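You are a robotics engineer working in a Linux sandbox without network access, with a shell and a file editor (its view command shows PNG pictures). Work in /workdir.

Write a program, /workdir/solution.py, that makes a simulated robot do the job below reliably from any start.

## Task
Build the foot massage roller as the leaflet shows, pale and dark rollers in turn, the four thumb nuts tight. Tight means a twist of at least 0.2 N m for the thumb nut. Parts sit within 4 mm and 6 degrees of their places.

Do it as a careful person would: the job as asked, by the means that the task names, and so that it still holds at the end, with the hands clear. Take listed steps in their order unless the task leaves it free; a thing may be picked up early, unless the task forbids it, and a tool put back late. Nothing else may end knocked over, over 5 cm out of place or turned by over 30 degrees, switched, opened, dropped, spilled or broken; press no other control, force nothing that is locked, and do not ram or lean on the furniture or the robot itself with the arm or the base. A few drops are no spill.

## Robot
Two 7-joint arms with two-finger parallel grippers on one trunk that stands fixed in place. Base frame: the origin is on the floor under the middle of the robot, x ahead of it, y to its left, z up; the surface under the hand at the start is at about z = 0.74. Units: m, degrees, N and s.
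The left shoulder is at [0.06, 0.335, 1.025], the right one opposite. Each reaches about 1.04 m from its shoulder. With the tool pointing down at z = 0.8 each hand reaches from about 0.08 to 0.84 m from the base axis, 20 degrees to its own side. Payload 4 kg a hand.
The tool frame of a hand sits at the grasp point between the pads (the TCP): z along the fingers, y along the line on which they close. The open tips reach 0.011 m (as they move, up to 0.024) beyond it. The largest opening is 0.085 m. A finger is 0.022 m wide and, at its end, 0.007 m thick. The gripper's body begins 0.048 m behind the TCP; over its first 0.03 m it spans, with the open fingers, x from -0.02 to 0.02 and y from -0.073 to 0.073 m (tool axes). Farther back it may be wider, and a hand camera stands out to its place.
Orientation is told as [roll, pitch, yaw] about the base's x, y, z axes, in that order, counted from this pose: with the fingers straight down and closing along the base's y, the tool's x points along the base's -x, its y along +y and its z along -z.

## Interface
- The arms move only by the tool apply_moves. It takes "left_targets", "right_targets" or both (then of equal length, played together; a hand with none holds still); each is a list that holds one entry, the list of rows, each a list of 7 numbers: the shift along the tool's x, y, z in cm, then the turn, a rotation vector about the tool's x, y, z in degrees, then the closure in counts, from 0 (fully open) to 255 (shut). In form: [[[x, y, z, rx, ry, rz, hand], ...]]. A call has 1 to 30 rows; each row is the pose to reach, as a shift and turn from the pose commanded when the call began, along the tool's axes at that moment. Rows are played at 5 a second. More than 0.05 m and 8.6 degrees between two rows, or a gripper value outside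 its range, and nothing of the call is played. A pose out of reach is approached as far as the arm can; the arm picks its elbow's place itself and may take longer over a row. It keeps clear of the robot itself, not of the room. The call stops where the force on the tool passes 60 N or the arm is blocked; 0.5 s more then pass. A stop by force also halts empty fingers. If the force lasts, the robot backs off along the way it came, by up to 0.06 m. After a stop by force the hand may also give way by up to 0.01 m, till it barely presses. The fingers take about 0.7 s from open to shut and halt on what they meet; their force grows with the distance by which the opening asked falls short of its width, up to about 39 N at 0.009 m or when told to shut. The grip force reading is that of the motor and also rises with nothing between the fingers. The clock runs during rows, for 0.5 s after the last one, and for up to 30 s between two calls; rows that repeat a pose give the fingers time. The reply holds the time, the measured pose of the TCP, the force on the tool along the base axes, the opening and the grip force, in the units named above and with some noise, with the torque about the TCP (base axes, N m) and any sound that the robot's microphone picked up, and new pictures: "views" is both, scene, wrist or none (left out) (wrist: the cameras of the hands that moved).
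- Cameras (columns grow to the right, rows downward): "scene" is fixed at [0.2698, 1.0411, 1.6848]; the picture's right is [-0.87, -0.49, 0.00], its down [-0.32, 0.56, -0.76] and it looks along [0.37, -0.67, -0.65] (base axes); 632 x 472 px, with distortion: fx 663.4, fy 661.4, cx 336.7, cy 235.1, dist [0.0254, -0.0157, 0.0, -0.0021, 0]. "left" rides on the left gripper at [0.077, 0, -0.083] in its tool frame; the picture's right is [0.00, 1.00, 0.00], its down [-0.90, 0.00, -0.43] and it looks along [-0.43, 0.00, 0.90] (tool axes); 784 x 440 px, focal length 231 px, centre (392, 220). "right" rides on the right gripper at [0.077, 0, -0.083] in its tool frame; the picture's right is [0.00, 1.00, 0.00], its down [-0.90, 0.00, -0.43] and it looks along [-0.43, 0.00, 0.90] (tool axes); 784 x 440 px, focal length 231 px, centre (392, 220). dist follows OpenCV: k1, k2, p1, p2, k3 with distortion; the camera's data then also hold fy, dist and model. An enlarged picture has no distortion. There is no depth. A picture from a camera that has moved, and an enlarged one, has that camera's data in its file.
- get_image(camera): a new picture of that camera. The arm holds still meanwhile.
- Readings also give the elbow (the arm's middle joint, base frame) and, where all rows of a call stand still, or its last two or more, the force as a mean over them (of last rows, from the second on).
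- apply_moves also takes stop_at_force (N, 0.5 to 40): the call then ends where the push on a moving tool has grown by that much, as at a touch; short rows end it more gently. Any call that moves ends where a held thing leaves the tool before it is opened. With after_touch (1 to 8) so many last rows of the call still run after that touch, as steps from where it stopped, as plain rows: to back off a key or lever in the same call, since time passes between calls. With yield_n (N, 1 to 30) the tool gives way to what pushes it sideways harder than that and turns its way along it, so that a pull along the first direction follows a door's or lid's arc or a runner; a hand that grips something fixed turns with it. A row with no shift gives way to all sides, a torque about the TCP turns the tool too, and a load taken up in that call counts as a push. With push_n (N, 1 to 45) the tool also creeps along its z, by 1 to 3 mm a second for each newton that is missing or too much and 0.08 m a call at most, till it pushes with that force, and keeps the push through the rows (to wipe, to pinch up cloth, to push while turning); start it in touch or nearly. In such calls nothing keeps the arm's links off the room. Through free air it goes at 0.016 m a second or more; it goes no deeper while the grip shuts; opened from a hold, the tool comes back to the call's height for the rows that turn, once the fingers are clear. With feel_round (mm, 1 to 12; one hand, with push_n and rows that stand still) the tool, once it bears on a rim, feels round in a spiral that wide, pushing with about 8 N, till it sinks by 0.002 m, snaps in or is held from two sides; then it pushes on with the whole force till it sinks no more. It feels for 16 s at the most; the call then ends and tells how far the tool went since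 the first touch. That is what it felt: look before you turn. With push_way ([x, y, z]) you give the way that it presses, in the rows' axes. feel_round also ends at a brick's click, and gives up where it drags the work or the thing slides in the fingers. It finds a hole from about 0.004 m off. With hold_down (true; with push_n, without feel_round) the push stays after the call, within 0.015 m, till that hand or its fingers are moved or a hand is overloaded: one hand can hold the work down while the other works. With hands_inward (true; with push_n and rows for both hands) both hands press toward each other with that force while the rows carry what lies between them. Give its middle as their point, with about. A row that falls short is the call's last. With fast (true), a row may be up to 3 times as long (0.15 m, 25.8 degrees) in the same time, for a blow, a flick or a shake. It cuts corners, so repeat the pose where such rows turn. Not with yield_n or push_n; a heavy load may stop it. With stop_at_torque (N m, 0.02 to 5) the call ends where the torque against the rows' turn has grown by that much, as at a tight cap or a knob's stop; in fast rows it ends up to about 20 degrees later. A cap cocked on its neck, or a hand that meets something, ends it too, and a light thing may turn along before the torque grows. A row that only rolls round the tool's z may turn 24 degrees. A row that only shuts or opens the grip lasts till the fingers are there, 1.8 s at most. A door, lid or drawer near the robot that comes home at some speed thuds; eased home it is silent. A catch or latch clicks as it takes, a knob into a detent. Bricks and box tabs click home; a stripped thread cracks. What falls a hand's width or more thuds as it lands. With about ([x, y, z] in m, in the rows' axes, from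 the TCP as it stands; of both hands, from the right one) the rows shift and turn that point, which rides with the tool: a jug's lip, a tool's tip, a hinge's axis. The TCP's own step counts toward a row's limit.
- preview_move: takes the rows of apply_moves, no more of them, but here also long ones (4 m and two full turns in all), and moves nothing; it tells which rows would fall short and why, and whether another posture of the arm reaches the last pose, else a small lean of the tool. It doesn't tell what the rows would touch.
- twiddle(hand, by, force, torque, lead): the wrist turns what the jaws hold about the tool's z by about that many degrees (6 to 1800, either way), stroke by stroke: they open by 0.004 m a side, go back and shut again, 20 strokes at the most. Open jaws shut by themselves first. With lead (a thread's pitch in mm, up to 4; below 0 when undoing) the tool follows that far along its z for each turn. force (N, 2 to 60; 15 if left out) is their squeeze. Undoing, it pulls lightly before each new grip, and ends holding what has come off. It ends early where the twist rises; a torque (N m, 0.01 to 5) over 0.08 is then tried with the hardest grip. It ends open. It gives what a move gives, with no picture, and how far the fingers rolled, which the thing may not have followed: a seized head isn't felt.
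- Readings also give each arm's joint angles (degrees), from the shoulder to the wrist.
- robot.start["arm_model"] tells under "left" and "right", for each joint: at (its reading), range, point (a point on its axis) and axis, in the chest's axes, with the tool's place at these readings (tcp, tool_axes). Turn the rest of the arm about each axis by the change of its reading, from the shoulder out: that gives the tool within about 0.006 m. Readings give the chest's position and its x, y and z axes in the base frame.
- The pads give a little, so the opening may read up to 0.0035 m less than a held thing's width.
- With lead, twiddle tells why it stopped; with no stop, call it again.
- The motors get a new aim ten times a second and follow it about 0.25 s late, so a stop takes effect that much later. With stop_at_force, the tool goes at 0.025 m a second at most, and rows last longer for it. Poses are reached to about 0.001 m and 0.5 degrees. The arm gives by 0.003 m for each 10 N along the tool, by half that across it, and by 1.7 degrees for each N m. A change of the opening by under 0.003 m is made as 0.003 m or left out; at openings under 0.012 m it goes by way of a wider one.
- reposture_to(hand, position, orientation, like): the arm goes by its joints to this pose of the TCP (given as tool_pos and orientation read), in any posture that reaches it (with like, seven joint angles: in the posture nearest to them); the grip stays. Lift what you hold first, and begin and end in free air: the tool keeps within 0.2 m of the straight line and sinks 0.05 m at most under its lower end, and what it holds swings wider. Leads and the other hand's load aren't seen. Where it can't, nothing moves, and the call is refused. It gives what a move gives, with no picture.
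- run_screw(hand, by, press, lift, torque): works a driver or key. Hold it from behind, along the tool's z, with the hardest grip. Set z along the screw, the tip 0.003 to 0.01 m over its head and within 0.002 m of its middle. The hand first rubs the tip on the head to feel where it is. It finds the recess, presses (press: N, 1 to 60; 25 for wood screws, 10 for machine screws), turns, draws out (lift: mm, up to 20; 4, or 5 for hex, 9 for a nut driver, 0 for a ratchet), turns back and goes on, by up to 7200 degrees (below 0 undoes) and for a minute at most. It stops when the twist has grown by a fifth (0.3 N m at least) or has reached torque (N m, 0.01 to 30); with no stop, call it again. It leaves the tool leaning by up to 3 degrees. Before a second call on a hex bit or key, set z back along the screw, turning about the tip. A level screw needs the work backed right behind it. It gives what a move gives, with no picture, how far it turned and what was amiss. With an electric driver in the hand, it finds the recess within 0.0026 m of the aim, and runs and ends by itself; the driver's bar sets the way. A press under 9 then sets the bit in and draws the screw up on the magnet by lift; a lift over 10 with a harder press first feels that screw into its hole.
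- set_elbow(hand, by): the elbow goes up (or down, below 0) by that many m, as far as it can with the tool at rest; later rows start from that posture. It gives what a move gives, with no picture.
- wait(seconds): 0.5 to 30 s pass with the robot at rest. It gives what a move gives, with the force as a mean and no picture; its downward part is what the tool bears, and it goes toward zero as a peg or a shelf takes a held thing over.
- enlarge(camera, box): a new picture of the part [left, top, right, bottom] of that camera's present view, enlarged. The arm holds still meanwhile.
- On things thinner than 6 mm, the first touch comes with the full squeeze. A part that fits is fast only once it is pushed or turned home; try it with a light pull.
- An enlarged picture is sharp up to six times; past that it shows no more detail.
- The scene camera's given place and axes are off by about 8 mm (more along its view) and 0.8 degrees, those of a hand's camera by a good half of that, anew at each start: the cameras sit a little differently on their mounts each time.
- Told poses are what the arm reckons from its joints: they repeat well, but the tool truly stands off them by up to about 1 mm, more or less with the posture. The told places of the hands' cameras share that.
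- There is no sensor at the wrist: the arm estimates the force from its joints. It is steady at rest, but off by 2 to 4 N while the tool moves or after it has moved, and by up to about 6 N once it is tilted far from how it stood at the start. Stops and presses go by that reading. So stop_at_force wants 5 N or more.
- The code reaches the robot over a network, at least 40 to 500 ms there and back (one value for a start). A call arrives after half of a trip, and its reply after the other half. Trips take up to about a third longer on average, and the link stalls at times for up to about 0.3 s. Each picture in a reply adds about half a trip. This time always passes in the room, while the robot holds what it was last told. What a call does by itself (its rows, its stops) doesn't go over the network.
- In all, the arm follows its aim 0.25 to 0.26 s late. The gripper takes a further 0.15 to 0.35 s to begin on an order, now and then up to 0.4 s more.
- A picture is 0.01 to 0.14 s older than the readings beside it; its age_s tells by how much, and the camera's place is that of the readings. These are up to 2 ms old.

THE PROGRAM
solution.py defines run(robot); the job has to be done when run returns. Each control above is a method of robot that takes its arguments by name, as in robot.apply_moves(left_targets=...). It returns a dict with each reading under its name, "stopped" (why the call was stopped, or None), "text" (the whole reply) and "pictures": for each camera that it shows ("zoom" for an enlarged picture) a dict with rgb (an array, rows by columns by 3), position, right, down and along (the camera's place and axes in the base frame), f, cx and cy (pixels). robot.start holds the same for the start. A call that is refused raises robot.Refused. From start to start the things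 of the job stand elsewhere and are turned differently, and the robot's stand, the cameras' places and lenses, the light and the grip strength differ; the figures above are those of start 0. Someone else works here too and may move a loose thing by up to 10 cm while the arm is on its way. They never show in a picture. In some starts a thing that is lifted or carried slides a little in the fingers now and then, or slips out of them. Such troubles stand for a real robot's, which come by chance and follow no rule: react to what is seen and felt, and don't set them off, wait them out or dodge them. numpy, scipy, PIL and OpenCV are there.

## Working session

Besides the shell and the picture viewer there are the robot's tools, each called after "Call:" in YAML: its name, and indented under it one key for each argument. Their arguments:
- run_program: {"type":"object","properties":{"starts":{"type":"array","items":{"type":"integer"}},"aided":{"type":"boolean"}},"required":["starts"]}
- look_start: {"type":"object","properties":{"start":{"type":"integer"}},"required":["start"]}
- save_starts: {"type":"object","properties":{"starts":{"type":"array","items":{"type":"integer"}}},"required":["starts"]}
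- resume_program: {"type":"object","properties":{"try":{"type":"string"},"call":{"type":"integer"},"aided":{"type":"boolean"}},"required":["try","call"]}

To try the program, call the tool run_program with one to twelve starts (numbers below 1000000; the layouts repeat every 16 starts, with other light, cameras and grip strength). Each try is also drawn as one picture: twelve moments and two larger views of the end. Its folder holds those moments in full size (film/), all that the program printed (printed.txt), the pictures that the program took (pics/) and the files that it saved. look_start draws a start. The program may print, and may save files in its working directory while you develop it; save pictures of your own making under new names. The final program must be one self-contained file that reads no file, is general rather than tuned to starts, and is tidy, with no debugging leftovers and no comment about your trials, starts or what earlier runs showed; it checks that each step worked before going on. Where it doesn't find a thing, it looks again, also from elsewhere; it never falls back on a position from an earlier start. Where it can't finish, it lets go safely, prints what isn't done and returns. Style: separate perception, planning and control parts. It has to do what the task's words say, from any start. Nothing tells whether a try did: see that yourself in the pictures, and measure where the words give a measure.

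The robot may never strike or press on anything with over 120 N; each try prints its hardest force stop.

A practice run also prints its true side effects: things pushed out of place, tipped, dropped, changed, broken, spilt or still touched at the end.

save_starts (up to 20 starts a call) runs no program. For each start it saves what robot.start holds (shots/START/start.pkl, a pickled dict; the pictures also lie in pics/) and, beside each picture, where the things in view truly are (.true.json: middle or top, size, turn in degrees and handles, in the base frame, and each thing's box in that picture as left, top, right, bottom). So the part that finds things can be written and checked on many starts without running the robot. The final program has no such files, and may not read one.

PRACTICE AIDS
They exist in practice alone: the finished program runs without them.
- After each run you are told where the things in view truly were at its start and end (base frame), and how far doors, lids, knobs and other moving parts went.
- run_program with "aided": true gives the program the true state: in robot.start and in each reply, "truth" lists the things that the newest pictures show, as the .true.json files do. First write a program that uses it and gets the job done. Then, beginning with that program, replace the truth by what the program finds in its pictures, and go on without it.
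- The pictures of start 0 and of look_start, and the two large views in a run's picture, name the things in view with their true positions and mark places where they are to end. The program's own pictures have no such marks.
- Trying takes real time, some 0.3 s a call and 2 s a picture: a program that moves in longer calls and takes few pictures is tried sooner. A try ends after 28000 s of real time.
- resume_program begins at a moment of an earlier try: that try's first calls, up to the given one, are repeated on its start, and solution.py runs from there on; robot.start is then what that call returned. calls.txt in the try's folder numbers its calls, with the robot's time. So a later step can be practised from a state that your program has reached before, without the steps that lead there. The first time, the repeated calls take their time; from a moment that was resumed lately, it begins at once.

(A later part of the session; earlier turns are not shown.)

```bash
cd /workdir && cat src/c_plan.py src/d_control.py
```

```text
# --------------------------------------------------------------------------------------
# Planning
# --------------------------------------------------------------------------------------

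LEFT, RIGHT = 1, -1
SHOULDER = np.array([0.06, 0.335, 1.025])
WRIST_TO_TCP, WRIST_REACH = 0.3095, 0.722
CAMERA_PLACE = np.array([0.077, 0.0, -0.083])
FINGERS_DOWN = np.diag([-1.0, 1.0, -1.0])
TRAVEL = 0.865
LOOK_DOWN = 25.0
LEAST_YAW, MOST_YAW = 40.0, 240.0
SQUARE = -90.0


class Setback(Exception):
    """A step did not go as planned; place tells where to look."""

    def __init__(self, what, place=None):
        super().__init__(what)
        self.place = place


@dataclass(frozen=True, eq=False)
class Pose:
    """A pose of a TCP. The fingers lean by the pitch towards 'ahead', the side that bears the camera."""

    point: np.ndarray
    yaw: float
    pitch: float

    @property
    def axes(self):
        return Rotation.from_euler("yz", [self.pitch, self.yaw], degrees=True).as_matrix() @ FINGERS_DOWN

    def shifted(self, by):
        return replace(self, point=self.point + by)

    def at_height(self, z):
        return self.shifted((z - self.point[2]) * UP)

    def towards(self, other, share):
        return Pose(*(a + share * (b - a) for a, b in (
            (self.point, other.point), (self.yaw, other.yaw), (self.pitch, other.pitch))))

    def within_reach(self, side):
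        wrists = [pose.point - WRIST_TO_TCP * self.axes[:, 2] for pose in (self, self.at_height(TRAVEL))]
        return np.linalg.norm(wrists - SHOULDER * [1, side, 1], axis=1).max() < WRIST_REACH


def ahead(yaw):
    return -spin(yaw)[:, 0]


def pose_of(point, axes, near_yaw):
    yaw = near_yaw + wrap(np.degrees(np.arctan2(-axes[0, 1], axes[1, 1])) - near_yaw)
    return Pose(point, yaw, np.degrees(np.arctan2(axes[:, 2] @ ahead(yaw), -axes[2, 2])))


def home_pose(side):
    return Pose(np.array([0.48, 0.45 * side, 1.0]), 140.0 * side, 10.0)


def viewpoint(x, y, height, yaw, pitch=LOOK_DOWN):
    """The pose that puts a hand's camera so high over a point of the table."""
    pose = Pose(np.array([x, y, TABLE + height]), yaw, pitch)
    return pose.shifted(-pose.axes @ CAMERA_PLACE)


def survey_poses(side, sweep):
    """A row of views over one half of the table; each sweep looks from elsewhere."""
    x, height, first = ((0.70, 0.32, 0.47), (0.61, 0.28, 0.54), (0.77, 0.30, 0.42))[sweep]
    return [viewpoint(x, side * y, height, 180 * side) for y in np.linspace(first, 0.04, 4)]


def calibration_poses(side, base):
    """Views of the base with the hand turned and leant in many ways."""
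    x, y, _ = base.centre
    poses = [viewpoint(x + dx, y + side * dy, height, side * yaw, pitch) for yaw, pitch, dx, dy, height in (
        (180, 25, -0.10, 0.06, 0.24), (135, 25, -0.12, 0.10, 0.24), (90, 25, -0.08, 0.12, 0.24),
        (100, 0, -0.12, 0.20, 0.22), (50, 0, -0.19, 0.16, 0.22), (5, 0, -0.22, 0.10, 0.22))]
    return [pose for pose in poses if pose.within_reach(side)]


@dataclass(frozen=True)
class Grip:
    """How a kind of part is held: the hand's pitch, the fingers' height over its foot, the TCP's offset along it."""

    pitch: float
    rise: float
    offset: float
    width: float


GRIPS = {
    "bar": Grip(LOOK_DOWN, 0.006, 0.0, 0.022),
    "rail": Grip(LOOK_DOWN, 0.002, 0.022, 0.022),
    "pale": Grip(LOOK_DOWN, 0.007, -0.005, 0.028),
    "dark": Grip(LOOK_DOWN, 0.007, -0.005, 0.028),
    "nut": Grip(0.0, 0.003, 0.0, 0.0255),
}


@dataclass(frozen=True)
class Grasp:
    """One way to take a part."""

    side: int
    yaw: float
    pitch: float
    shift: float = 0.0
    spare: float = 0.014

    def opening(self, kind):
        return GRIPS[kind].width + self.spare

    def pose(self, part):
        grip = GRIPS[part.kind]
        along = grip.offset + self.shift - 0.0003 * (self.pitch - grip.pitch)
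        if part.kind == "nut":
            yaw, spot = self.yaw, part.centre + along * ahead(self.yaw)
        else:
            yaw = self.yaw + wrap(part.yaw - self.yaw, 180)
            spot = part.to_world(along * np.sign(part.axes[:, 0] @ ahead(yaw)) * X)
        lean = np.radians(self.pitch)
        height = grip.rise - part.half[2] + 0.024 * np.cos(lean) + 0.011 * np.sin(lean)
        return Pose(spot + height * UP, yaw, self.pitch)


@dataclass(frozen=True)
class Seat:
    """A place on the base for one part, with the hand that fills it and that hand's yaw when the base is square."""

    name: str
    kind: str
    x: float
    y: float
    z: float
    side: int
    yaw: float

    def hand_yaw(self, base):
        return self.side * self.yaw + base.yaw - SQUARE

    def part_on(self, base):
        x, y, _ = base.to_world([self.x, self.y, 0.0])
        return Part(self.kind, np.array([x, y, self.z]), spin(self.hand_yaw(base) + 180))

    def hand_pose(self, base):
        return Grasp(self.side, self.hand_yaw(base), GRIPS[self.kind].pitch).pose(self.part_on(base))


ROWS = (("far", STUD_Y), ("near", -STUD_Y))
SEATS = (
    *(Seat(f"{row} bar", "bar", 0.0, y, 0.773, LEFT, 90) for row, y in ROWS),
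    *(Seat(f"pale roller in notch {i + 1}", "pale", NOTCHES[i], 0.0, 0.782, RIGHT, 180) for i in (0, 2, 4)),
    *(Seat(f"dark roller in notch {i + 1}", "dark", NOTCHES[i], 0.0, 0.782, RIGHT, 180) for i in (1, 3)),
    *(Seat(f"{row} rail", "rail", 0.0, y, 0.794, LEFT, 90) for row, y in ROWS),
    *(Seat(f"{row} {end} nut", "nut", -side * STUD_X, y, 0.807, side, 90)
      for end, side in (("left", LEFT), ("right", RIGHT)) for row, y in ROWS),
)


def stud_on(base, x, y):
    x, y, _ = base.to_world([x, y, 0.0])
    return Part("stud", np.array([x, y, STUD_TIP - HALF["stud"][2]]), base.axes)


def studs_on(base):
    return [stud_on(base, x, y) for x, y in product((-STUD_X, STUD_X), (-STUD_Y, STUD_Y))]


def seats_within_reach(base):
    return abs(base.yaw - SQUARE) < 12 and all(seat.hand_pose(base).within_reach(seat.side) for seat in SEATS)


def drawing_pose(base, side):
    """The pose in which a hand pinches the near stud on its side."""
    x, y, _ = base.to_world([-side * STUD_X, -STUD_Y, 0.0])
    return Pose(np.array([x, y, STUD_TIP - 0.010]), 180 * side + base.yaw - SQUARE, LOOK_DOWN)


def base_path(base, goal, count=8):
    return [lying("base", *place) for place in np.linspace(
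        (*base.centre[:2], base.yaw), (*goal.centre[:2], goal.yaw), count)]


def clearance(pose, opening, obstacles):
    """How far the gripper stays from the obstacles when it comes straight down to a pose."""
    shares = np.linspace(0, 1, 5)[:, None, None]
    faces = [block[:4] + shares * (block[4:] - block[:4]) for block in gripper_blocks(opening)]
    cloud = np.vstack([(face + np.roll(face, step, 1)) / 2 for face in faces for step in (0, 1, 2)]).reshape(-1, 3)
    cloud = cloud @ pose.axes.T + pose.point
    return min(np.maximum(thing.distance(cloud), cloud[:, 2] - thing.top).min() for thing in obstacles)


def grasp_for(part, side, obstacles, for_seating):
    """The best way for a hand to take a part, or None. A part that is only to be moved may be taken anyhow."""
    grip = GRIPS[part.kind]
    if part.kind == "nut":
        yaws = np.arange(45.0, 226.0, 15.0)
    else:
        yaws = [yaw for yaw in side * part.yaw % 180 + np.array([0, 180]) if LEAST_YAW <= yaw <= MOST_YAW]
    pitches = (grip.pitch,) if for_seating else (grip.pitch, LOOK_DOWN, 40.0)
    shifts = (0.0, -0.025, 0.025, -0.075, 0.075, -0.11) if part.kind in BEAMS and not for_seating else (0.0,)
    obstacles = [thing for thing in obstacles if thing is not part]
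    best, best_merit = None, -np.inf
    for yaw, pitch, shift, spare in product(yaws, pitches, shifts, (0.014, 0.008)):
        grasp = Grasp(side, side * yaw, pitch, shift, spare)
        pose = grasp.pose(part)
        if not pose.within_reach(side):
            continue
        room = clearance(pose, grasp.opening(part.kind), obstacles)
        merit = min(room, 0.008) + 0.6 * spare - 0.03 * abs(shift) - 1e-4 * pitch - 1e-5 * abs(yaw - 120)
        if room > 0.001 and merit > best_merit:
            best, best_merit = grasp, merit
    return best


class Scene:
    """What is known of the table: the base, the seats filled, the loose parts and the open ground."""

    MIDDLE, EXTENT, CELL = np.array([0.72, 0.03]), np.array([0.26, 0.62]), 0.005

    def __init__(self):
        self.base, self.filled, self.loose, self.cradles, self.room = None, [], [], [], None

    def built(self):
        return [self.base] + [seat.part_on(self.base) for seat in self.filled] if self.base else []

    def things(self):
        return self.built() + self.loose + self.cradles

    def obstacles(self):
        return self.things() + studs_on(self.base)

    def missing(self):
        """The kinds of which not all parts are accounted for."""
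        kinds = [thing.kind for thing in self.things()]
        return [kind for kind, count in KIT.items() if kinds.count(kind) < count]

    def take_stock(self, views, middle, radius):
        """Adds the missing parts that the views show within a radius."""
        for kind in self.missing():
            for part in discover(kind, views, middle, radius, self.things):
                if kind == "base":
                    self.base = lying(kind, *part.centre[:2], SQUARE + wrap(part.yaw - SQUARE, 180))
                else:
                    self.loose.append(part)
                if kind not in self.missing():
                    break

    def map_ground(self, views):
        """Notes the rest under the rollers, and how far each place lies from the table's edges and strange things."""
        if not self.cradles:
            self.cradles = [lying("cradle", *part.centre[:2], part.yaw) for part in self.loose
                            if part.kind in ROLLERS and part.foot > TABLE + CRADLE_LIFT / 2]
        grid = floor_plan(self.MIDDLE, self.EXTENT, self.CELL, TABLE)
        ground = bare_table(views, grid)
        for thing in self.things():
            ground |= thing.distance(grid) < 0.015
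        ground = cv2.morphologyEx(ground.astype(np.uint8), cv2.MORPH_CLOSE, np.ones((5, 5)))
        self.room = self.CELL * cv2.distanceTransform(np.pad(ground, 1), cv2.DIST_L2, 5)[1:-1, 1:-1]

    def ground_under(self, part):
        cells = np.rint((part.rim()[:, :2] - self.MIDDLE + self.EXTENT) / self.CELL).astype(int)
        return self.room[tuple(np.clip(cells, 0, np.array(self.room.shape) - 1).T)].min()

    def base_goal(self):
        """The nearest place for the base with all seats in reach and with room on the way there."""
        fixed = [thing for thing in self.loose + self.cradles if thing.kind != "nut"]

        def cost(goal):
            way = min(step.spacing(thing) for step in base_path(self.base, goal, 4)[1:] for thing in fixed) if fixed else 1
            there = min([goal.spacing(thing) for thing in fixed] + [self.ground_under(goal)])
            return (np.linalg.norm(goal.centre - self.base.centre) - 2 * goal.centre[0]
                    + 20 * max(0.008 - way, 0) + 3 * max(0.03 - there, 0))

        goals = [lying("base", x, y, SQUARE) for x, y in product((0.64, 0.65, 0.66), np.arange(-0.08, 0.1, 0.01))]
        return min((goal for goal in goals if seats_within_reach(replace(goal, centre=goal.centre + 0.004 * X))), key=cost)

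    def nut_in_the_way(self, goal):
        """The nearest nut that the base would meet on its way, or that could not be taken from beside it."""
        nuts = [part for part in self.loose if part.kind == "nut"
                and (goal.spacing(part) < 0.015 or min(step.spacing(part) for step in base_path(self.base, goal)[1:]) < 0.008)]
        return min(nuts, key=lambda nut: nut.centre[0], default=None)

    def free_spot(self, part, sides, kept_free=()):
        """The nearest place on the table where a part can lie and be taken again by these hands, or None."""
        others = [thing for thing in self.obstacles() if thing is not part] + list(kept_free)
        grid = floor_plan(self.MIDDLE, self.EXTENT, 0.01, TABLE).reshape(-1, 3)
        grid = grid[np.min([thing.distance(grid) for thing in others], 0) > part.half[1] + 0.02]
        for x, y, _ in grid[np.argsort(np.linalg.norm(grid - part.centre, axis=1))]:
            spot = lying(part.kind, x, y, 0.0)
            if (self.ground_under(spot) > 0.018 and min(spot.spacing(thing) for thing in others) > 0.02
                    and all(grasp_for(spot, side, others, True) for side in sides)):
                return spot
        return None

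    def carrying_lift(self, load, goal):
        """How high a part's foot has to be to pass over all that lies on its way to a goal."""
        way = np.linspace(load.centre, goal.centre, 30)
        tops = [thing.top for thing in self.obstacles() if thing.distance(way).min() < load.half[0] + 0.016]
        return max(tops + [TABLE, goal.foot]) + (0.012 if load.kind == "nut" else 0.020)


# --------------------------------------------------------------------------------------
# Control
# --------------------------------------------------------------------------------------

READY_JOINTS = [-9, 30, -17, 80, 8, 71, 85]
OPENINGS = ((0.0, 0.0089, 0.0184, 0.0312, 0.0451, 0.0583, 0.0725, 0.0852), (255, 230, 200, 160, 120, 80, 40, 0))
WIDE, SHUT = 0.085, 0.0
ROW_SHIFT, ROW_TURN, MOST_ROWS = 0.04, 7.0, 24


class Arm:
    """One arm with its gripper, its camera and the part that it holds."""

    def __init__(self, robot, side):
        self.robot, self.side, self.name = robot, side, "left" if side == LEFT else "right"
        self.camera, self.held, self.opening = Camera(), None, WIDE
        self.read(robot.start)
        self.camera_place = (robot.start["pictures"][self.name]["position"] - self.pose.point) @ self.axes

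    def read(self, reply):
        """Takes over a reply's readings. The last joint tells how far round the hand is wound."""
        point, angles, joints, self.gap = (
            reply[f"{self.name}_{name}"] for name in ("tool_pos", "orientation", "joint angles", "finger_gap"))
        self.axes = Rotation.from_euler("xyz", angles, degrees=True).as_matrix() @ FINGERS_DOWN
        self.pose = pose_of(np.array(point), self.axes, self.side * (160 - joints[6]))
        self.reply, self.stopped = reply, reply.get("stopped")

    def rows(self, poses):
        """Rows for poses, told from the present one."""
        closure = int(round(np.interp(self.opening, *OPENINGS)))
        return [[[*map(float, 100 * (pose.point - self.pose.point) @ self.axes),
                  *map(float, Rotation.from_matrix(self.axes.T @ pose.axes).as_rotvec(degrees=True)), closure]
                 for pose in poses]]

    def play(self, poses, look=False, **options):
        """Runs through poses in one call."""
        self.read(self.robot.apply_moves(
            **{f"{self.name}_targets": self.rows(poses)}, views="wrist" if look else "none", **options))
        if self.held and self.gap < GRIPS[self.held.kind].width - 0.004:
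            kind, self.held = self.held.kind, None
            raise Setback(f"the {kind} part slipped out", self.pose.point)
        if self.stopped and not options:
            raise Setback(f"the {self.name} arm stopped: {self.stopped}", self.pose.point)

    def way_to(self, pose, shift=ROW_SHIFT):
        turn = np.hypot(pose.yaw - self.pose.yaw, pose.pitch - self.pose.pitch)
        count = int(max(np.linalg.norm(pose.point - self.pose.point) / shift, turn / ROW_TURN)) + 1
        return [self.pose.towards(pose, (index + 1) / count) for index in range(count)]

    def move(self, pose, look=False, shift=ROW_SHIFT):
        """Goes straight to a pose through free air."""
        while len(way := self.way_to(pose, shift)) > MOST_ROWS:
            self.play(way[:MOST_ROWS])
        self.play(way + way[-1:] * look, look)

    def travel(self, pose, look=False):
        """Goes to a pose at or above the height of travel, rising first."""
        if self.pose.point[2] < TRAVEL - 0.003:
            self.move(self.pose.at_height(TRAVEL))
        self.move(pose, look)

    def look_from(self, pose):
        self.travel(pose, look=True)
        return self.view()

    def descend(self, pose, force, look=False):
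        """Goes slowly to a pose, and tells whether it met something before."""
        self.play(self.way_to(pose, 0.004)[-30:], look, stop_at_force=force)
        return bool(self.stopped)

    def settle(self, pose, look=False):
        """Takes out what is left between the hand and a pose close by."""
        for _ in range(3):
            if np.linalg.norm((pose.point - self.pose.point)[:2]) < 0.00035 and abs(pose.yaw - self.pose.yaw) < 0.15:
                break
            self.play([self.pose.towards(pose, 0.7)])
        if look:
            self.play([self.pose], look)

    def work_in(self, pose, force, radius, sway):
        """Presses straight down while it circles round a pose and sways about the upright."""
        turns = np.linspace(0, 1, 27)
        circles = [replace(pose.shifted(radius * min(0.4 + share, 1) * spin(1080 * share)[:, 0]),
                           yaw=pose.yaw + sway * np.sin(4 * np.pi * share)) for share in turns]
        self.play(circles + [pose] * 3, True, push_n=force, push_way=[*map(float, -UP @ self.axes)])

    def set_fingers(self, opening, look=False):
        self.opening = opening
        self.play([self.pose] * 3, look)

    def let_go(self, spare):
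        width, self.held = GRIPS[self.held.kind].width, None
        self.set_fingers(width + spare)

    def twiddle(self, **options):
        self.held = None
        self.read(self.robot.twiddle(hand=self.name, **options))
        self.opening = max(self.gap, 0.036)

    def get_ready(self):
        """Brings the arm into the posture that all moves start from."""
        home = home_pose(self.side)
        try:
            self.read(self.robot.reposture_to(hand=self.name, position=[0.5, 0.38 * self.side, home.point[2]],
                                              orientation=[0, 0, 90 * self.side], like=READY_JOINTS))
        except self.robot.Refused:
            pass
        self.travel(home)

    def go_home(self):
        home = home_pose(self.side)
        if np.linalg.norm(home.point - self.pose.point) > 0.02:
            self.travel(home)

    def view(self):
        """The picture that came with the last move."""
        gripper = [block @ self.axes.T + self.pose.point for block in gripper_blocks(self.gap)]
        return View(self.camera, self.reply["pictures"][self.name], self.pose.point + self.axes @ self.camera_place, gripper)

    @property
    def load(self):
        """The held part as it lies in the room."""
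        return Part(self.held.kind, self.pose.point + self.axes @ self.held.centre, self.axes @ self.held.axes)

    @load.setter
    def load(self, part):
        self.held = Part(part.kind, (part.centre - self.pose.point) @ self.axes, self.axes.T @ part.axes)

    def pose_to_put(self, target, yaw, lift=0.0):
        """The pose with about that yaw in which the held part lies on a target, or so high above it."""
        if target.kind == "nut":
            pose = Pose(target.centre, yaw, round(self.pose.pitch / 5) * 5)
        else:
            yaw += wrap(target.yaw - yaw, 180)
            pose = pose_of(target.centre, spin(yaw + 180) @ self.held.axes.T, yaw)
        return pose.shifted(lift * UP - pose.axes @ self.held.centre)


def move_together(arms, ways, **options):
    """Plays a list of poses with each arm, side by side."""
    targets = {f"{arm.name}_targets": arm.rows(way) for arm, way in zip(arms, ways)}
    reply = arms[0].robot.apply_moves(**targets, views="none", **options)
    for arm in arms:
        arm.read(reply)
    if reply["stopped"]:
        raise Setback(f"the arms stopped: {reply['stopped']}")
```

```bash
cd /workdir && cat src/e_job.py src/z_dev.py
```

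```text
# --------------------------------------------------------------------------------------
# The job
# --------------------------------------------------------------------------------------

IN_HAND = np.array([0.002, 0.0005, 0.005, 1e-5, 0.05, 0.005])
ATTEMPTS = 7
NUT_TORQUE, NUT_PITCH, NUT_SINK = 0.45, 1.0, 0.0033
BENEATH = {"pale": ("bar",), "rail": ROLLERS, "nut": ("rail",)}


class Job:
    """Fills the base's seats in the leaflet's order, checking each and mending what goes wrong."""

    def __init__(self, robot):
        self.robot, self.scene = robot, Scene()
        self.arms = {side: Arm(robot, side) for side in (LEFT, RIGHT)}

    def arm(self, side):
        """The arm of that side, with the other one out of its way."""
        self.arms[-side].go_home()
        return self.arms[side]

    def still_to_do(self):
        return [seat for seat in SEATS if seat not in self.scene.filled]

    # Finding the parts

    def sweep(self, number):
        views = []
        for side in self.arms:
            arm = self.arm(side)
            arm.opening = WIDE
            seen = [arm.look_from(pose) for pose in survey_poses(side, number)]
            if arm.camera.table is None:
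                arm.camera.table = table_colour(seen)
            views += seen
        return views

    def calibrate(self, views):
        """Finds the base, and from views of it the error of both cameras."""
        scene = self.scene
        for guess in candidates("base", views, scene.MIDDLE, scene.EXTENT, 0.0)[:1]:
            for side in (RIGHT, LEFT):
                arm = self.arm(side)
                own = [view for view in views if view.camera is arm.camera]
                own += [arm.look_from(pose) for pose in calibration_poses(side, guess)]
                fit([guess], own, search=0.016, calibrate=True)
                arm.camera.margin = 0.002
                fit([guess], own, search=0.004, calibrate=True)
                if support(guess, own) < LEAST_SUPPORT["base"]:
                    arm.camera.error = np.zeros(6)
                    return False
            return True
        return False

    def survey(self, calibrated=True):
        """Finds all parts anew, sweeping the table from up to three lines of sight."""
        scene, all_views = self.scene, []
        scene.base, scene.loose = None, []
        for number in range(3):
            views = self.sweep(number)
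            calibrated = calibrated or self.calibrate(views)
            if calibrated:
                all_views += views
                scene.take_stock(views, scene.MIDDLE, scene.EXTENT)
                if not scene.missing():
                    break
        if scene.base:
            scene.map_ground(all_views)

    def look_around(self, place):
        """Checks the parts near a place, and looks for the missing ones there."""
        scene = self.scene
        arm = self.arm(LEFT if place[1] > 0 else RIGHT)
        arm.opening = WIDE
        views = [arm.look_from(viewpoint(np.clip(place[0] + dx, 0.56, 0.78), place[1] + dy * arm.side, 0.29, 180 * arm.side))
                 for dx, dy in ((0.0, -0.09), (-0.07, 0.0), (0.03, 0.0), (0.0, 0.09))]
        for part in [part for part in scene.loose if part.distance(place) < 0.12]:
            if not track(part, views, scene.things()):
                scene.loose.remove(part)
        if scene.base.distance(place) < 0.12 and not track(scene.base, views, scene.things(), search=0.010):
            scene.base = None
        scene.take_stock(views, place[:2], np.array([0.2, 0.2]))

    def recover(self, setback):
        """Empties the hands and brings what is known of the table up to date."""
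        for arm in self.arms.values():
            self.empty_hand(arm)
        if setback.place is not None and self.scene.base:
            self.look_around(setback.place)
        if setback.place is None or self.scene.missing():
            self.survey()

    def empty_hand(self, arm):
        if arm.held:
            arm.move(arm.pose.at_height(max(arm.pose.point[2], TRAVEL)))
            self.put_down(arm, self.scene.free_spot(arm.load, [arm.side]))
        elif arm.opening == SHUT:
            arm.set_fingers(arm.gap + 0.010)
        if arm.pose.point[2] < TRAVEL - 0.003:
            arm.move(arm.pose.at_height(TRAVEL))

    # Taking and moving loose parts

    def confirm(self, arm, part, search=0.006):
        """Makes sure from the arm's last picture that a part lies where it was, and refines its place."""
        if not track(part, [arm.view()], self.scene.things(), search=search):
            raise Setback(f"the {part.kind} part is not where it was", part.centre)

    def pick(self, part, grasp):
        """Comes down on a part in stages, looking at each, and grips it."""
        arm = self.arm(grasp.side)
        arm.opening = grasp.opening(part.kind)
        arm.travel(grasp.pose(part).at_height(max(TRAVEL, part.top + 0.05)), look=True)
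        self.confirm(arm, part)
        arm.move(grasp.pose(part).shifted((2 * part.half[2] + 0.006) * UP), look=True, shift=0.02)
        self.confirm(arm, part)
        if arm.descend(grasp.pose(part), 12, look=True):
            raise Setback(f"the fingers met something at the {part.kind} part", part.centre)
        self.confirm(arm, part, 0.003)
        arm.settle(grasp.pose(part))
        arm.set_fingers(SHUT, look=True)
        if abs(arm.gap - GRIPS[part.kind].width) > 0.003:
            raise Setback(f"the fingers did not shut on the {part.kind} part", part.centre)
        forward = ahead(arm.pose.yaw)
        if part.kind == "nut":
            part.axes = spin(arm.pose.yaw + 180)
        elif part.axes[:, 0] @ forward < 0:
            part.axes = part.axes @ spin(180)
        track(part, [arm.view()], self.scene.things(), search=0.002)
        self.scene.loose.remove(part)
        arm.load = part

    def check_load(self, arm):
        """Sees from the arm's last picture how the held part has slid."""
        load = arm.load
        if not track(load, [arm.view()], (), IN_HAND, 0.005):
            raise Setback(f"the {load.kind} part lies badly in the fingers", arm.pose.point)
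        arm.load = load

    def carry(self, arm, target, yaw, foot):
        """Lifts the held part, and brings it over a target with its foot at some height."""
        foot = max(foot, self.scene.carrying_lift(arm.load, target))
        arm.move(arm.pose.shifted(max(foot - arm.load.foot, 0) * UP), shift=0.02)
        arm.move(arm.pose_to_put(target, yaw, foot - target.foot), look=True)

    def put_down(self, arm, spot):
        if spot is None:
            raise Setback("there is no free place on the table")
        yaw = arm.pose.yaw if spot.kind == "nut" else 180 * arm.side
        others = self.scene.obstacles()
        if spot.kind == "nut" and (grasp := grasp_for(spot, arm.side, others, arm.pose.pitch < 10)):
            yaw = grasp.yaw
        self.carry(arm, spot, yaw, TABLE)
        with suppress(Setback):
            self.check_load(arm)
        arm.descend(arm.pose_to_put(spot, yaw, -0.001), 7)
        arm.let_go(0.010)
        self.scene.loose.append(spot)

    def relocate(self, part, sides, kept_free=()):
        """Moves a part to a free place where these hands can take it."""
        scene = self.scene
        spot = scene.free_spot(part, sides, kept_free)
        nearer = LEFT if part.centre[1] > 0 else RIGHT
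        for for_seating, side in product((True, False), (nearer, -nearer)):
            grasp = grasp_for(part, side, scene.obstacles(), for_seating)
            if grasp and spot and replace(grasp, yaw=180 * side).pose(spot).within_reach(side):
                self.pick(part, grasp)
                return self.put_down(self.arms[side], spot)
        raise Setback(f"the {part.kind} part cannot be taken where it lies")

    def fetch(self, seat):
        """Takes a part for a seat: the nearest that lies well, else one that is moved first."""
        scene = self.scene
        goal = seat.part_on(scene.base).centre
        parts = sorted((part for part in scene.loose if part.kind == seat.kind),
                       key=lambda part: np.linalg.norm(part.centre - goal) - 10 * (part.foot > TABLE + 0.012))
        if not parts:
            raise Setback(f"no {seat.kind} part is to be found")
        for part in parts:
            level = part.tilt < 4 or part.kind != "nut"
            if level and (grasp := grasp_for(part, seat.side, scene.obstacles(), True)):
                return self.pick(part, grasp)
        self.relocate(parts[0], [seat.side])
        return self.fetch(seat)

    # Bringing the base within reach

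    def draw_base(self, goal):
        """Pinches the two near studs and slides the base to a goal."""
        base, arms = self.scene.base, list(self.arms.values())
        for height in (TRAVEL, STUD_TIP + 0.032):
            for arm in arms:
                arm.opening = 0.04
                arm.move(drawing_pose(base, arm.side).at_height(height), look=True)
                self.confirm(arm, base)
        for arm in arms:
            if arm.descend(drawing_pose(base, arm.side), 12):
                raise Setback("the fingers met something at a stud", base.centre)
        for arm in arms:
            arm.opening = SHUT
        move_together(arms, [[arm.pose] * 5 for arm in arms])
        if not all(0.003 < arm.gap < 0.009 for arm in arms):
            raise Setback("the fingers did not shut on the studs", base.centre)
        path = base_path(base, goal, 20)
        move_together(arms, [[drawing_pose(step, arm.side) for step in path] for arm in arms])
        self.scene.base = goal
        for arm in arms:
            arm.opening = 0.03
        move_together(arms, [[arm.pose] * 3 for arm in arms])
        for arm in arms:
            arm.move(arm.pose.at_height(TRAVEL + 0.02), look=True)
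        self.confirm(arms[-1], goal)

    def bring_base_near(self):
        scene = self.scene
        if seats_within_reach(scene.base):
            return
        goal = scene.base_goal()
        while nut := scene.nut_in_the_way(goal):
            self.relocate(nut, [LEFT if nut.centre[1] > goal.centre[1] else RIGHT], base_path(scene.base, goal))
        for arm in self.arms.values():
            arm.travel(arm.pose.at_height(max(arm.pose.point[2], TRAVEL)))
            arm.go_home()
        self.draw_base(goal)

    # Filling the seats

    def sits(self, seat, views):
        """The part that the views show in a seat, if it sits well there; else None."""
        wanted = seat.part_on(self.scene.base)
        others = [thing for thing in self.scene.things() if np.linalg.norm(thing.centre - wanted.centre) > 0.001]
        part = replace(wanted)
        if not track(part, views, others, SEATED, 0.004):
            return None
        good = np.linalg.norm(part.centre - wanted.centre) < 0.0035 and abs(part.top - wanted.top) < 0.004
        return part if good else None

    def inspect(self, arm, seat):
        """Two views over a seat with the empty hand, from which the base's place is refined."""
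        base = self.scene.base
        pose = seat.hand_pose(base).at_height(TRAVEL + 0.01)
        if seat.kind in BEAMS:
            shifts = [base.axes @ [-0.03, np.sign(seat.y) * 0.02, 0.0], base.axes @ [0.0, np.sign(seat.y) * 0.02, -0.01]]
        elif seat.kind in ROLLERS:
            shifts = [base.axes @ [0.0, -0.11, 0.02], base.axes @ [0.0, 0.0, 0.0]]
        else:
            shifts = [base.axes @ [np.sign(seat.x) * 0.09, -0.03, 0.0], base.axes @ [0.0, 0.0, -0.01]]
        arm.opening = 0.06
        views = [arm.look_from(pose.shifted(shift)) for shift in shifts]
        if not track(base, views, self.scene.things()):
            raise Setback("the base is not where it was", base.centre)
        return views

    def aim(self, arm, seat):
        """Where a seat's part has to go. Checks first what it is to rest on."""
        scene = self.scene
        views = self.inspect(arm, seat)
        target = seat.part_on(scene.base)
        if seat.kind in ROLLERS:
            bars = [self.sits(bar, views) for bar in SEATS if bar.kind == "bar"]
            if all(bars):
                middle = (bars[0].centre + bars[1].centre) / 2
                target.centre = target.centre + (middle - scene.base.centre) * [1, 1, 0]
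        return target

    def base_stays(self, arm):
        """Makes sure from the arm's last picture that the base has not moved since it was aimed at."""
        base = replace(self.scene.base)
        others = self.scene.things()[1:] + [arm.load]
        view = arm.view()
        if len(outline(base, view, others)[0]) > 30 and not (
                track(base, [view], others, RESTING, 0.003) and np.linalg.norm(base.centre - self.scene.base.centre) < 0.002):
            raise Setback("the base has moved", base.centre)

    def set_beam(self, arm, target, yaw):
        """Threads a bar or rail onto two studs and takes it down to its seat."""
        self.carry(arm, target, yaw, STUD_TIP + 0.02)
        self.base_stays(arm)
        self.check_load(arm)
        over = STUD_TIP + 0.005 - target.foot
        arm.move(arm.pose_to_put(target, yaw, over), look=True, shift=0.01)
        self.check_load(arm)
        arm.settle(arm.pose_to_put(target, yaw, over))
        arm.descend(arm.pose_to_put(target, yaw, -0.003), 9, look=True)
        for radius in (0.001, 0.0015, 0.002):
            self.check_load(arm)
            if arm.load.top < target.top + 0.002:
                return
            arm.work_in(replace(arm.pose_to_put(target, yaw).at_height(arm.pose.point[2]), pitch=arm.pose.pitch), 6, radius, 0.5)
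        self.check_load(arm)
        if arm.load.top > target.top + 0.003:
            raise Setback(f"the {target.kind} does not go down on the studs", target.centre)

    def set_roller(self, arm, target, yaw):
        """Lowers a roller between the bars until its axle lies in the notches."""
        self.carry(arm, target, yaw, STUD_TIP + 0.01)
        self.base_stays(arm)
        self.check_load(arm)
        arm.move(arm.pose_to_put(target, yaw, 0.026), shift=0.01)
        arm.settle(arm.pose_to_put(target, yaw, 0.026))
        arm.descend(arm.pose_to_put(target, yaw, -0.003), 7)
        for radius in (0.002, 0.003):
            if arm.load.centre[2] < target.centre[2] + 0.008:
                return
            arm.work_in(arm.pose, 5, radius, 0.0)
        if arm.load.centre[2] > target.centre[2] + 0.012:
            raise Setback("the roller does not go down into its notches", target.centre)

    def set_nut(self, arm, seat, target, yaw):
        """Puts a nut on its stud's tip, so that it sinks onto the thread."""
        scene = self.scene
        self.carry(arm, target, yaw, STUD_TIP + 0.025)
        self.base_stays(arm)
        self.check_load(arm)
        if arm.load.tilt > 4 or arm.held.centre[2] > 0.0235 or np.hypot(*arm.held.centre[:2]) > 0.0015:
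            raise Setback("the nut has slid in the fingers", target.centre)
        stud, view = stud_on(scene.base, seat.x, seat.y), arm.view()
        fit([stud], [view], [arm.load], RESTING, 0.003)
        if support(stud, [view], [arm.load]) > 0.5:
            target.centre[:2] = stud.centre[:2]
        on_tip = STUD_TIP - target.foot
        arm.move(arm.pose_to_put(target, yaw, on_tip + 0.004), shift=0.01)
        arm.settle(arm.pose_to_put(target, yaw, on_tip + 0.004))
        arm.descend(arm.pose_to_put(target, yaw, on_tip - NUT_SINK - 0.003), 6, look=True)
        self.check_load(arm)
        if arm.load.foot > STUD_TIP - 0.002:
            arm.play([arm.pose] * 2, True, push_n=6, feel_round=3)
            self.check_load(arm)
        if arm.load.foot > STUD_TIP - 0.002:
            raise Setback("the nut does not find its stud", target.centre)

    def tighten(self, arm, target):
        """Runs a started nut down until the twist has risen to the torque asked."""
        pose = Grasp(arm.side, 0.0, 0.0).pose(target).shifted(0.002 * UP)
        for turns in (2, 3, 3, 2):
            arm.twiddle(by=360 * turns, force=15, torque=NUT_TORQUE, lead=NUT_PITCH)
            if "torque" in (arm.stopped or ""):
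                return
            if arm.stopped:
                break
            arm.move(replace(arm.pose.at_height(pose.point[2]), pitch=0.0))
        raise Setback(f"the nut did not come tight: {arm.stopped}", target.centre)

    def fill(self, seat):
        scene = self.scene
        arm = self.arm(seat.side)
        target = self.aim(arm, seat)
        self.fetch(seat)
        yaw = seat.hand_yaw(scene.base)
        if seat.kind == "nut":
            self.set_nut(arm, seat, target, yaw)
            self.tighten(arm, target)
        elif seat.kind in ROLLERS:
            self.set_roller(arm, target, yaw)
            arm.let_go(0.010)
        else:
            self.set_beam(arm, target, yaw)
            arm.let_go(0.008)
        if not self.sits(seat, self.inspect(arm, seat)):
            raise Setback(f"the {seat.name} does not sit in its place", target.centre)
        scene.filled.append(seat)

    def build(self):
        for arm in self.arms.values():
            arm.get_ready()
        self.survey(calibrated=False)
        setback, failures = None, 0
        while self.still_to_do() and failures < ATTEMPTS:
            try:
                if setback:
                    self.recover(setback)
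                if not self.scene.base:
                    raise Setback("the base is not to be found")
                self.bring_base_near()
                self.fill(self.still_to_do()[0])
                setback, failures = None, 0
            except Setback as trouble:
                setback, failures = trouble, failures + 1
                print(f"{self.still_to_do()[0].name}: {trouble}")

    def retire(self):
        for arm in self.arms.values():
            for step in (self.empty_hand, Arm.go_home):
                with suppress(Setback, self.robot.Refused):
                    step(arm)


def run(robot):
    job = Job(robot)
    try:
        job.build()
    except (Setback, robot.Refused) as trouble:
        print(f"Stopped: {trouble}")
    job.retire()
    left_over = [seat.name for seat in job.still_to_do()]
    print(f"Not done: {', '.join(left_over)}." if left_over else "The foot massage roller is built.")


# ---- development logging (not part of the final program)
import pickle, time, traceback, sys
np.set_printoptions(precision=1, suppress=True, linewidth=170)
NAME={'roller base':'base','notched bar':'bar','top rail':'rail','ribbed roller':'pale','studded roller':'dark','thumb nut':'nut'}
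LOG=[]; REC=[]; NOW={'clock':0,'truth':[], 'n':0}
def dlog(*a):
    LOG.append(f"#{NOW['n']} t{NOW['clock']:.0f} "+' '.join(str(x) for x in a))
def pack(r):
    r=dict(r); r['pictures']={k:{**p,'rgb':cv2.imencode('.png',p['rgb'])[1]} for k,p in (r.get('pictures') or {}).items()}; return r
class Spy:
    def __init__(s,robot): s.r=robot; s.start=robot.start; s.Refused=robot.Refused; s.live=type(robot).__name__!='Fake'; REC.append(('start',{},pack(robot.start)))
    def __getattr__(s,name):
        def call(**k):
            try: r=getattr(s.r,name)(**k)
            except s.Refused as e: REC.append((name,k,str(e))); dlog('REFUSED',name,e); raise
            NOW['n']+=1; NOW['clock']=r.get('clock',NOW['clock'])
            if r.get('pictures') and 'truth' in r: NOW['truth']=r['truth']
            if s.live: REC.append((name,k,pack(r)))
            o={a:b for a,b in k.items() if 'targets' not in a and a not in('views','push_way')}
            if (o and name!='reposture_to') or r.get('stopped'):
                h='left' if ('left_targets' in k or k.get('hand')=='left') else 'right'
                extra=[l for l in r['text'].split('\n') if any(w in l for w in('rolled','strokes','sound','felt','since the first'))]
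                dlog('   ',name[:7],o,'z',r[h+'_tool_pos'][2],'F',r[h+'_wrist_force'],'gap',r[h+'_finger_gap'],(r.get('stopped') or '')[:60],*extra)
            return r
        return call
def true_of(p):
    T=[t for t in NOW['truth'] if NAME.get(t['name'])==p.kind]
    if not T: return ''
    t=min(T,key=lambda t:np.linalg.norm(t['centre']-p.centre)); d=(p.centre-t['centre'])*1000
    if p.kind=='base': d[2]=0
    return f"err{d} dyaw {0 if p.kind=='nut' else wrap(p.yaw-t['yaw']+(90 if p.kind in ROLLERS else 0),180):.1f} truetilt {t['tilt']}"
_track=track
def track(part,views,others,doubt=LYING,search=0.006):
    was=replace(part); ok=_track(part,views,others,doubt,search); who=sys._getframe(1).f_code.co_name
    if who=='confirm': who=sys._getframe(2).f_code.co_name
    oth=[o for o in others if o is not part]; q=part
    if not ok: q=replace(part); fit([q],views,oth,doubt,search)
    if ok or who!='discover': dlog(' ',who,part.kind,'ok' if ok else 'FAIL',(q.centre*1000),f'tilt {q.tilt:.1f} sup {support(q,views,oth):.2f} moved',was.to_local(q.centre)*1000,true_of(q))
    return ok
def _wrap(cls,name,after=None):
    f=getattr(cls,name)
    def g(self,*a,**k):
        if not after: dlog(name,*[getattr(x,'name',None) or (f'{x.kind}{x.centre*1000} {x.yaw:.0f}' if isinstance(x,Part) else x if isinstance(x,(Grasp,Setback)) else '') for x in a])
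        r=f(self,*a,**k)
        if after: dlog('  ',name,after(self,r,*a))
        return r
    setattr(cls,name,g)
for n in ('fill','pick','put_down','recover','draw_base','survey'): _wrap(Job,n)
_wrap(Arm,'settle',lambda s,r,p,*a:f'{(s.pose.point-p.point)*1000} {s.pose.yaw-p.yaw:.2f}')
_wrap(Job,'set_nut',lambda s,r,arm,seat,t,y:f'stud-base {(t.centre-seat.part_on(s.scene.base).centre)*1000} held {arm.held.centre*1000} foot {arm.load.foot:.4f}')
_run=run
def run(robot):
    t=time.process_time()
    try: _run(Spy(robot))
    except BaseException: traceback.print_exc(file=sys.stdout)
    print(f"clock {NOW['clock']:.0f} calls {NOW['n']} cpu {time.process_time()-t:.0f}")
    if type(robot).__name__!='Fake':
        open('log.txt','w').write('\n'.join(LOG)+'\n'); pickle.dump(REC,open('rec.pkl','wb'))
```

```bash
cd /workdir && cat replay.py tmp/rp.py tmp/ds.py; ls runs tmp
```

```text
"""python3 replay.py runs/NNN [stop_call] : replays recorded replies through solution.py"""
import sys,pickle,cv2,numpy as np
class Done(BaseException): pass
def unpack(r):
    r=dict(r); r['pictures']={k:{**p,'rgb':cv2.imdecode(p['rgb'],1)} for k,p in r['pictures'].items()}; return r
class Fake:
    replay=True
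    class Refused(Exception): pass
    def __init__(s,d,stop=10**9): s.R=pickle.load(open(d+'/rec.pkl','rb')); s.start=unpack(s.R[0][2]); s.i=0; s.stop=stop
    def __getattr__(s,n):
        def f(**k):
            s.i+=1
            if s.i>=len(s.R) or s.i>s.stop or s.R[s.i][0]!=n: raise Done(s.i)
            if isinstance(s.R[s.i][2],str): raise s.Refused(s.R[s.i][2])
            return unpack(s.R[s.i][2])
        return f
"""usage: rp.py run calls... : replays, drawing each track() made at those call numbers"""
import sys; sys.path.insert(0,'/workdir')
from replay import *
G={'__name__':'sol'}; exec(open('/workdir/'+sys.argv[1]+'/solution.py').read() if '--new' not in sys.argv else open('/workdir/solution.py').read(),G); globals().update(G)
src=open('/workdir/tmp/ds.py').read(); exec(src[src.index('def draw'):])
calls=[int(a) for a in sys.argv[2:] if a.isdigit()]; ims=[]; keep=[]; t0=G['track']
def tr(part,views,others,doubt=G['LYING'],search=.006):
    was=replace(part); ok=t0(part,views,others,doubt,search)
    if NOW['n'] in calls:
        q=replace(part); oth=[o for o in others if o is not part]
        if not ok: fit([q],views,oth,doubt,search)
        keep.append((NOW['n'],was,q,views,oth,doubt,search,NOW['truth'])); print(LOG[-1])
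        for v in views: ims.append(draw(v,[q],oth,1))
    return ok
G['track']=tr
G['run'](Fake(sys.argv[1],max(calls)))
if len(ims)%2: ims.append(ims[0]*0)
cv2.imwrite('/workdir/tmp/o.png',np.vstack([np.hstack(ims[i:i+2]) for i in range(0,len(ims),2)]))
def flat(x): return x
pickle.dump([(n,vars(a),vars(b),[{**vars(v),'camera':vars(v.camera)} for v in vs],[vars(o) for o in oth],d,s,T) for n,a,b,vs,oth,d,s,T in keep],open('/workdir/tmp/keep.pkl','wb'))
import pickle,numpy as np,glob,cv2,sys,time
sys.path.insert(0,'/workdir')
exec(open('/workdir/src/a_kit.py').read()+open('/workdir/src/b_see.py').read())
np.set_printoptions(precision=2,suppress=True,linewidth=170)
NAME={'roller base':'base','notched bar':'bar','top rail':'rail','ribbed roller':'pale','studded roller':'dark','thumb nut':'nut'}
def as_part(t):
    k=NAME[t['name']]; return lying(k,*t['centre'][:2],t['yaw']+(90 if k in ROLLERS else 0),CRADLE_LIFT if k in ROLLERS else 0)
def load(f):
    D=pickle.load(open(f,'rb')); cams={'left':Camera(),'right':Camera()}; V={'left':[],'right':[]}; T={}
    for d in D:
        v=View(cams[d['side']],d['cam'],d['p']+d['R']@[0.077,0,-0.083],[b@d['R'].T+d['p'] for b in gripper_blocks(d['gap'])]); v.tag=d['tag']; V[d['side']].append(v)
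        for t in d['truth']:
            if t['name'] in NAME and abs(t['centre'][1])<.65 and t['centre'][0]<1: T.setdefault(tuple(t['centre']),t)
    for s in V: cams[s].table=table_colour(V[s][:4])
    return V,[as_part(t) for t in T.values()]
FILES=sorted(glob.glob('/workdir/runs/009*/data.pkl'))
def draw(v,parts,others=(),k=2):
    im=cv2.resize(np.clip(v.rgb,0,255).astype(np.uint8),None,fx=k,fy=k,interpolation=cv2.INTER_CUBIC)
    m=cv2.resize(v.unhidden.astype(np.uint8),None,fx=k,fy=k,interpolation=cv2.INTER_NEAREST)
    im[cv2.morphologyEx(m,cv2.MORPH_GRADIENT,np.ones((2,2)))>0]=(0,200,255)
    for p in parts:
        P,N,S=outline(p,v,others)
        if len(P)<4: continue
        o,w,_,_=edge_terms(p,v,others,0)
        for u,a,b in zip(v.project(P),o,w): cv2.circle(im,tuple(((u+.5)*k-.5).round().astype(int)),1,(0,255,0) if abs(a)<1.2 and b>.1 else (255,0,0),-1)
    return im[...,::-1]
def kept():
    out=[]
    for n,a,b,vs,oth,d,s,T in pickle.load(open('/workdir/tmp/keep.pkl','rb')):
        V=[]
        for x in vs:
            v=View.__new__(View); v.__dict__.update(x); c=Camera(); c.__dict__.update(x['camera']); v.camera=c; V.append(v)
        out.append((n,Part(**a),Part(**b),V,[Part(**o) for o in oth],d,s,T))
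    return out
runs:
002_start0
003_start0
004_start0
005_start8
006_start8
007_start8
008_start16
008_start19
008_start20
008_start25
008_start26
008_start28
009_start101
009_start102
009_start103
009_start107
009_start109
009_start110
009_start111
009_start96
009_start97
009_start98
010_start112
010_start114
010_start117
010_start123
011_start112
011_start123

tmp:
a.png
b.png
c.png
cal.pkl
cal2.pkl
cal_left.pkl
cal_right.pkl
ds.py
exp_aided.py
fit0.py
keep.pkl
kin.py
lay.py
o.png
rect.py
rect2.py
rp.py
show.py
stats.py
t1.py
t2.py
t3.py
t4.py
t5.py
t6.py
v.py
```

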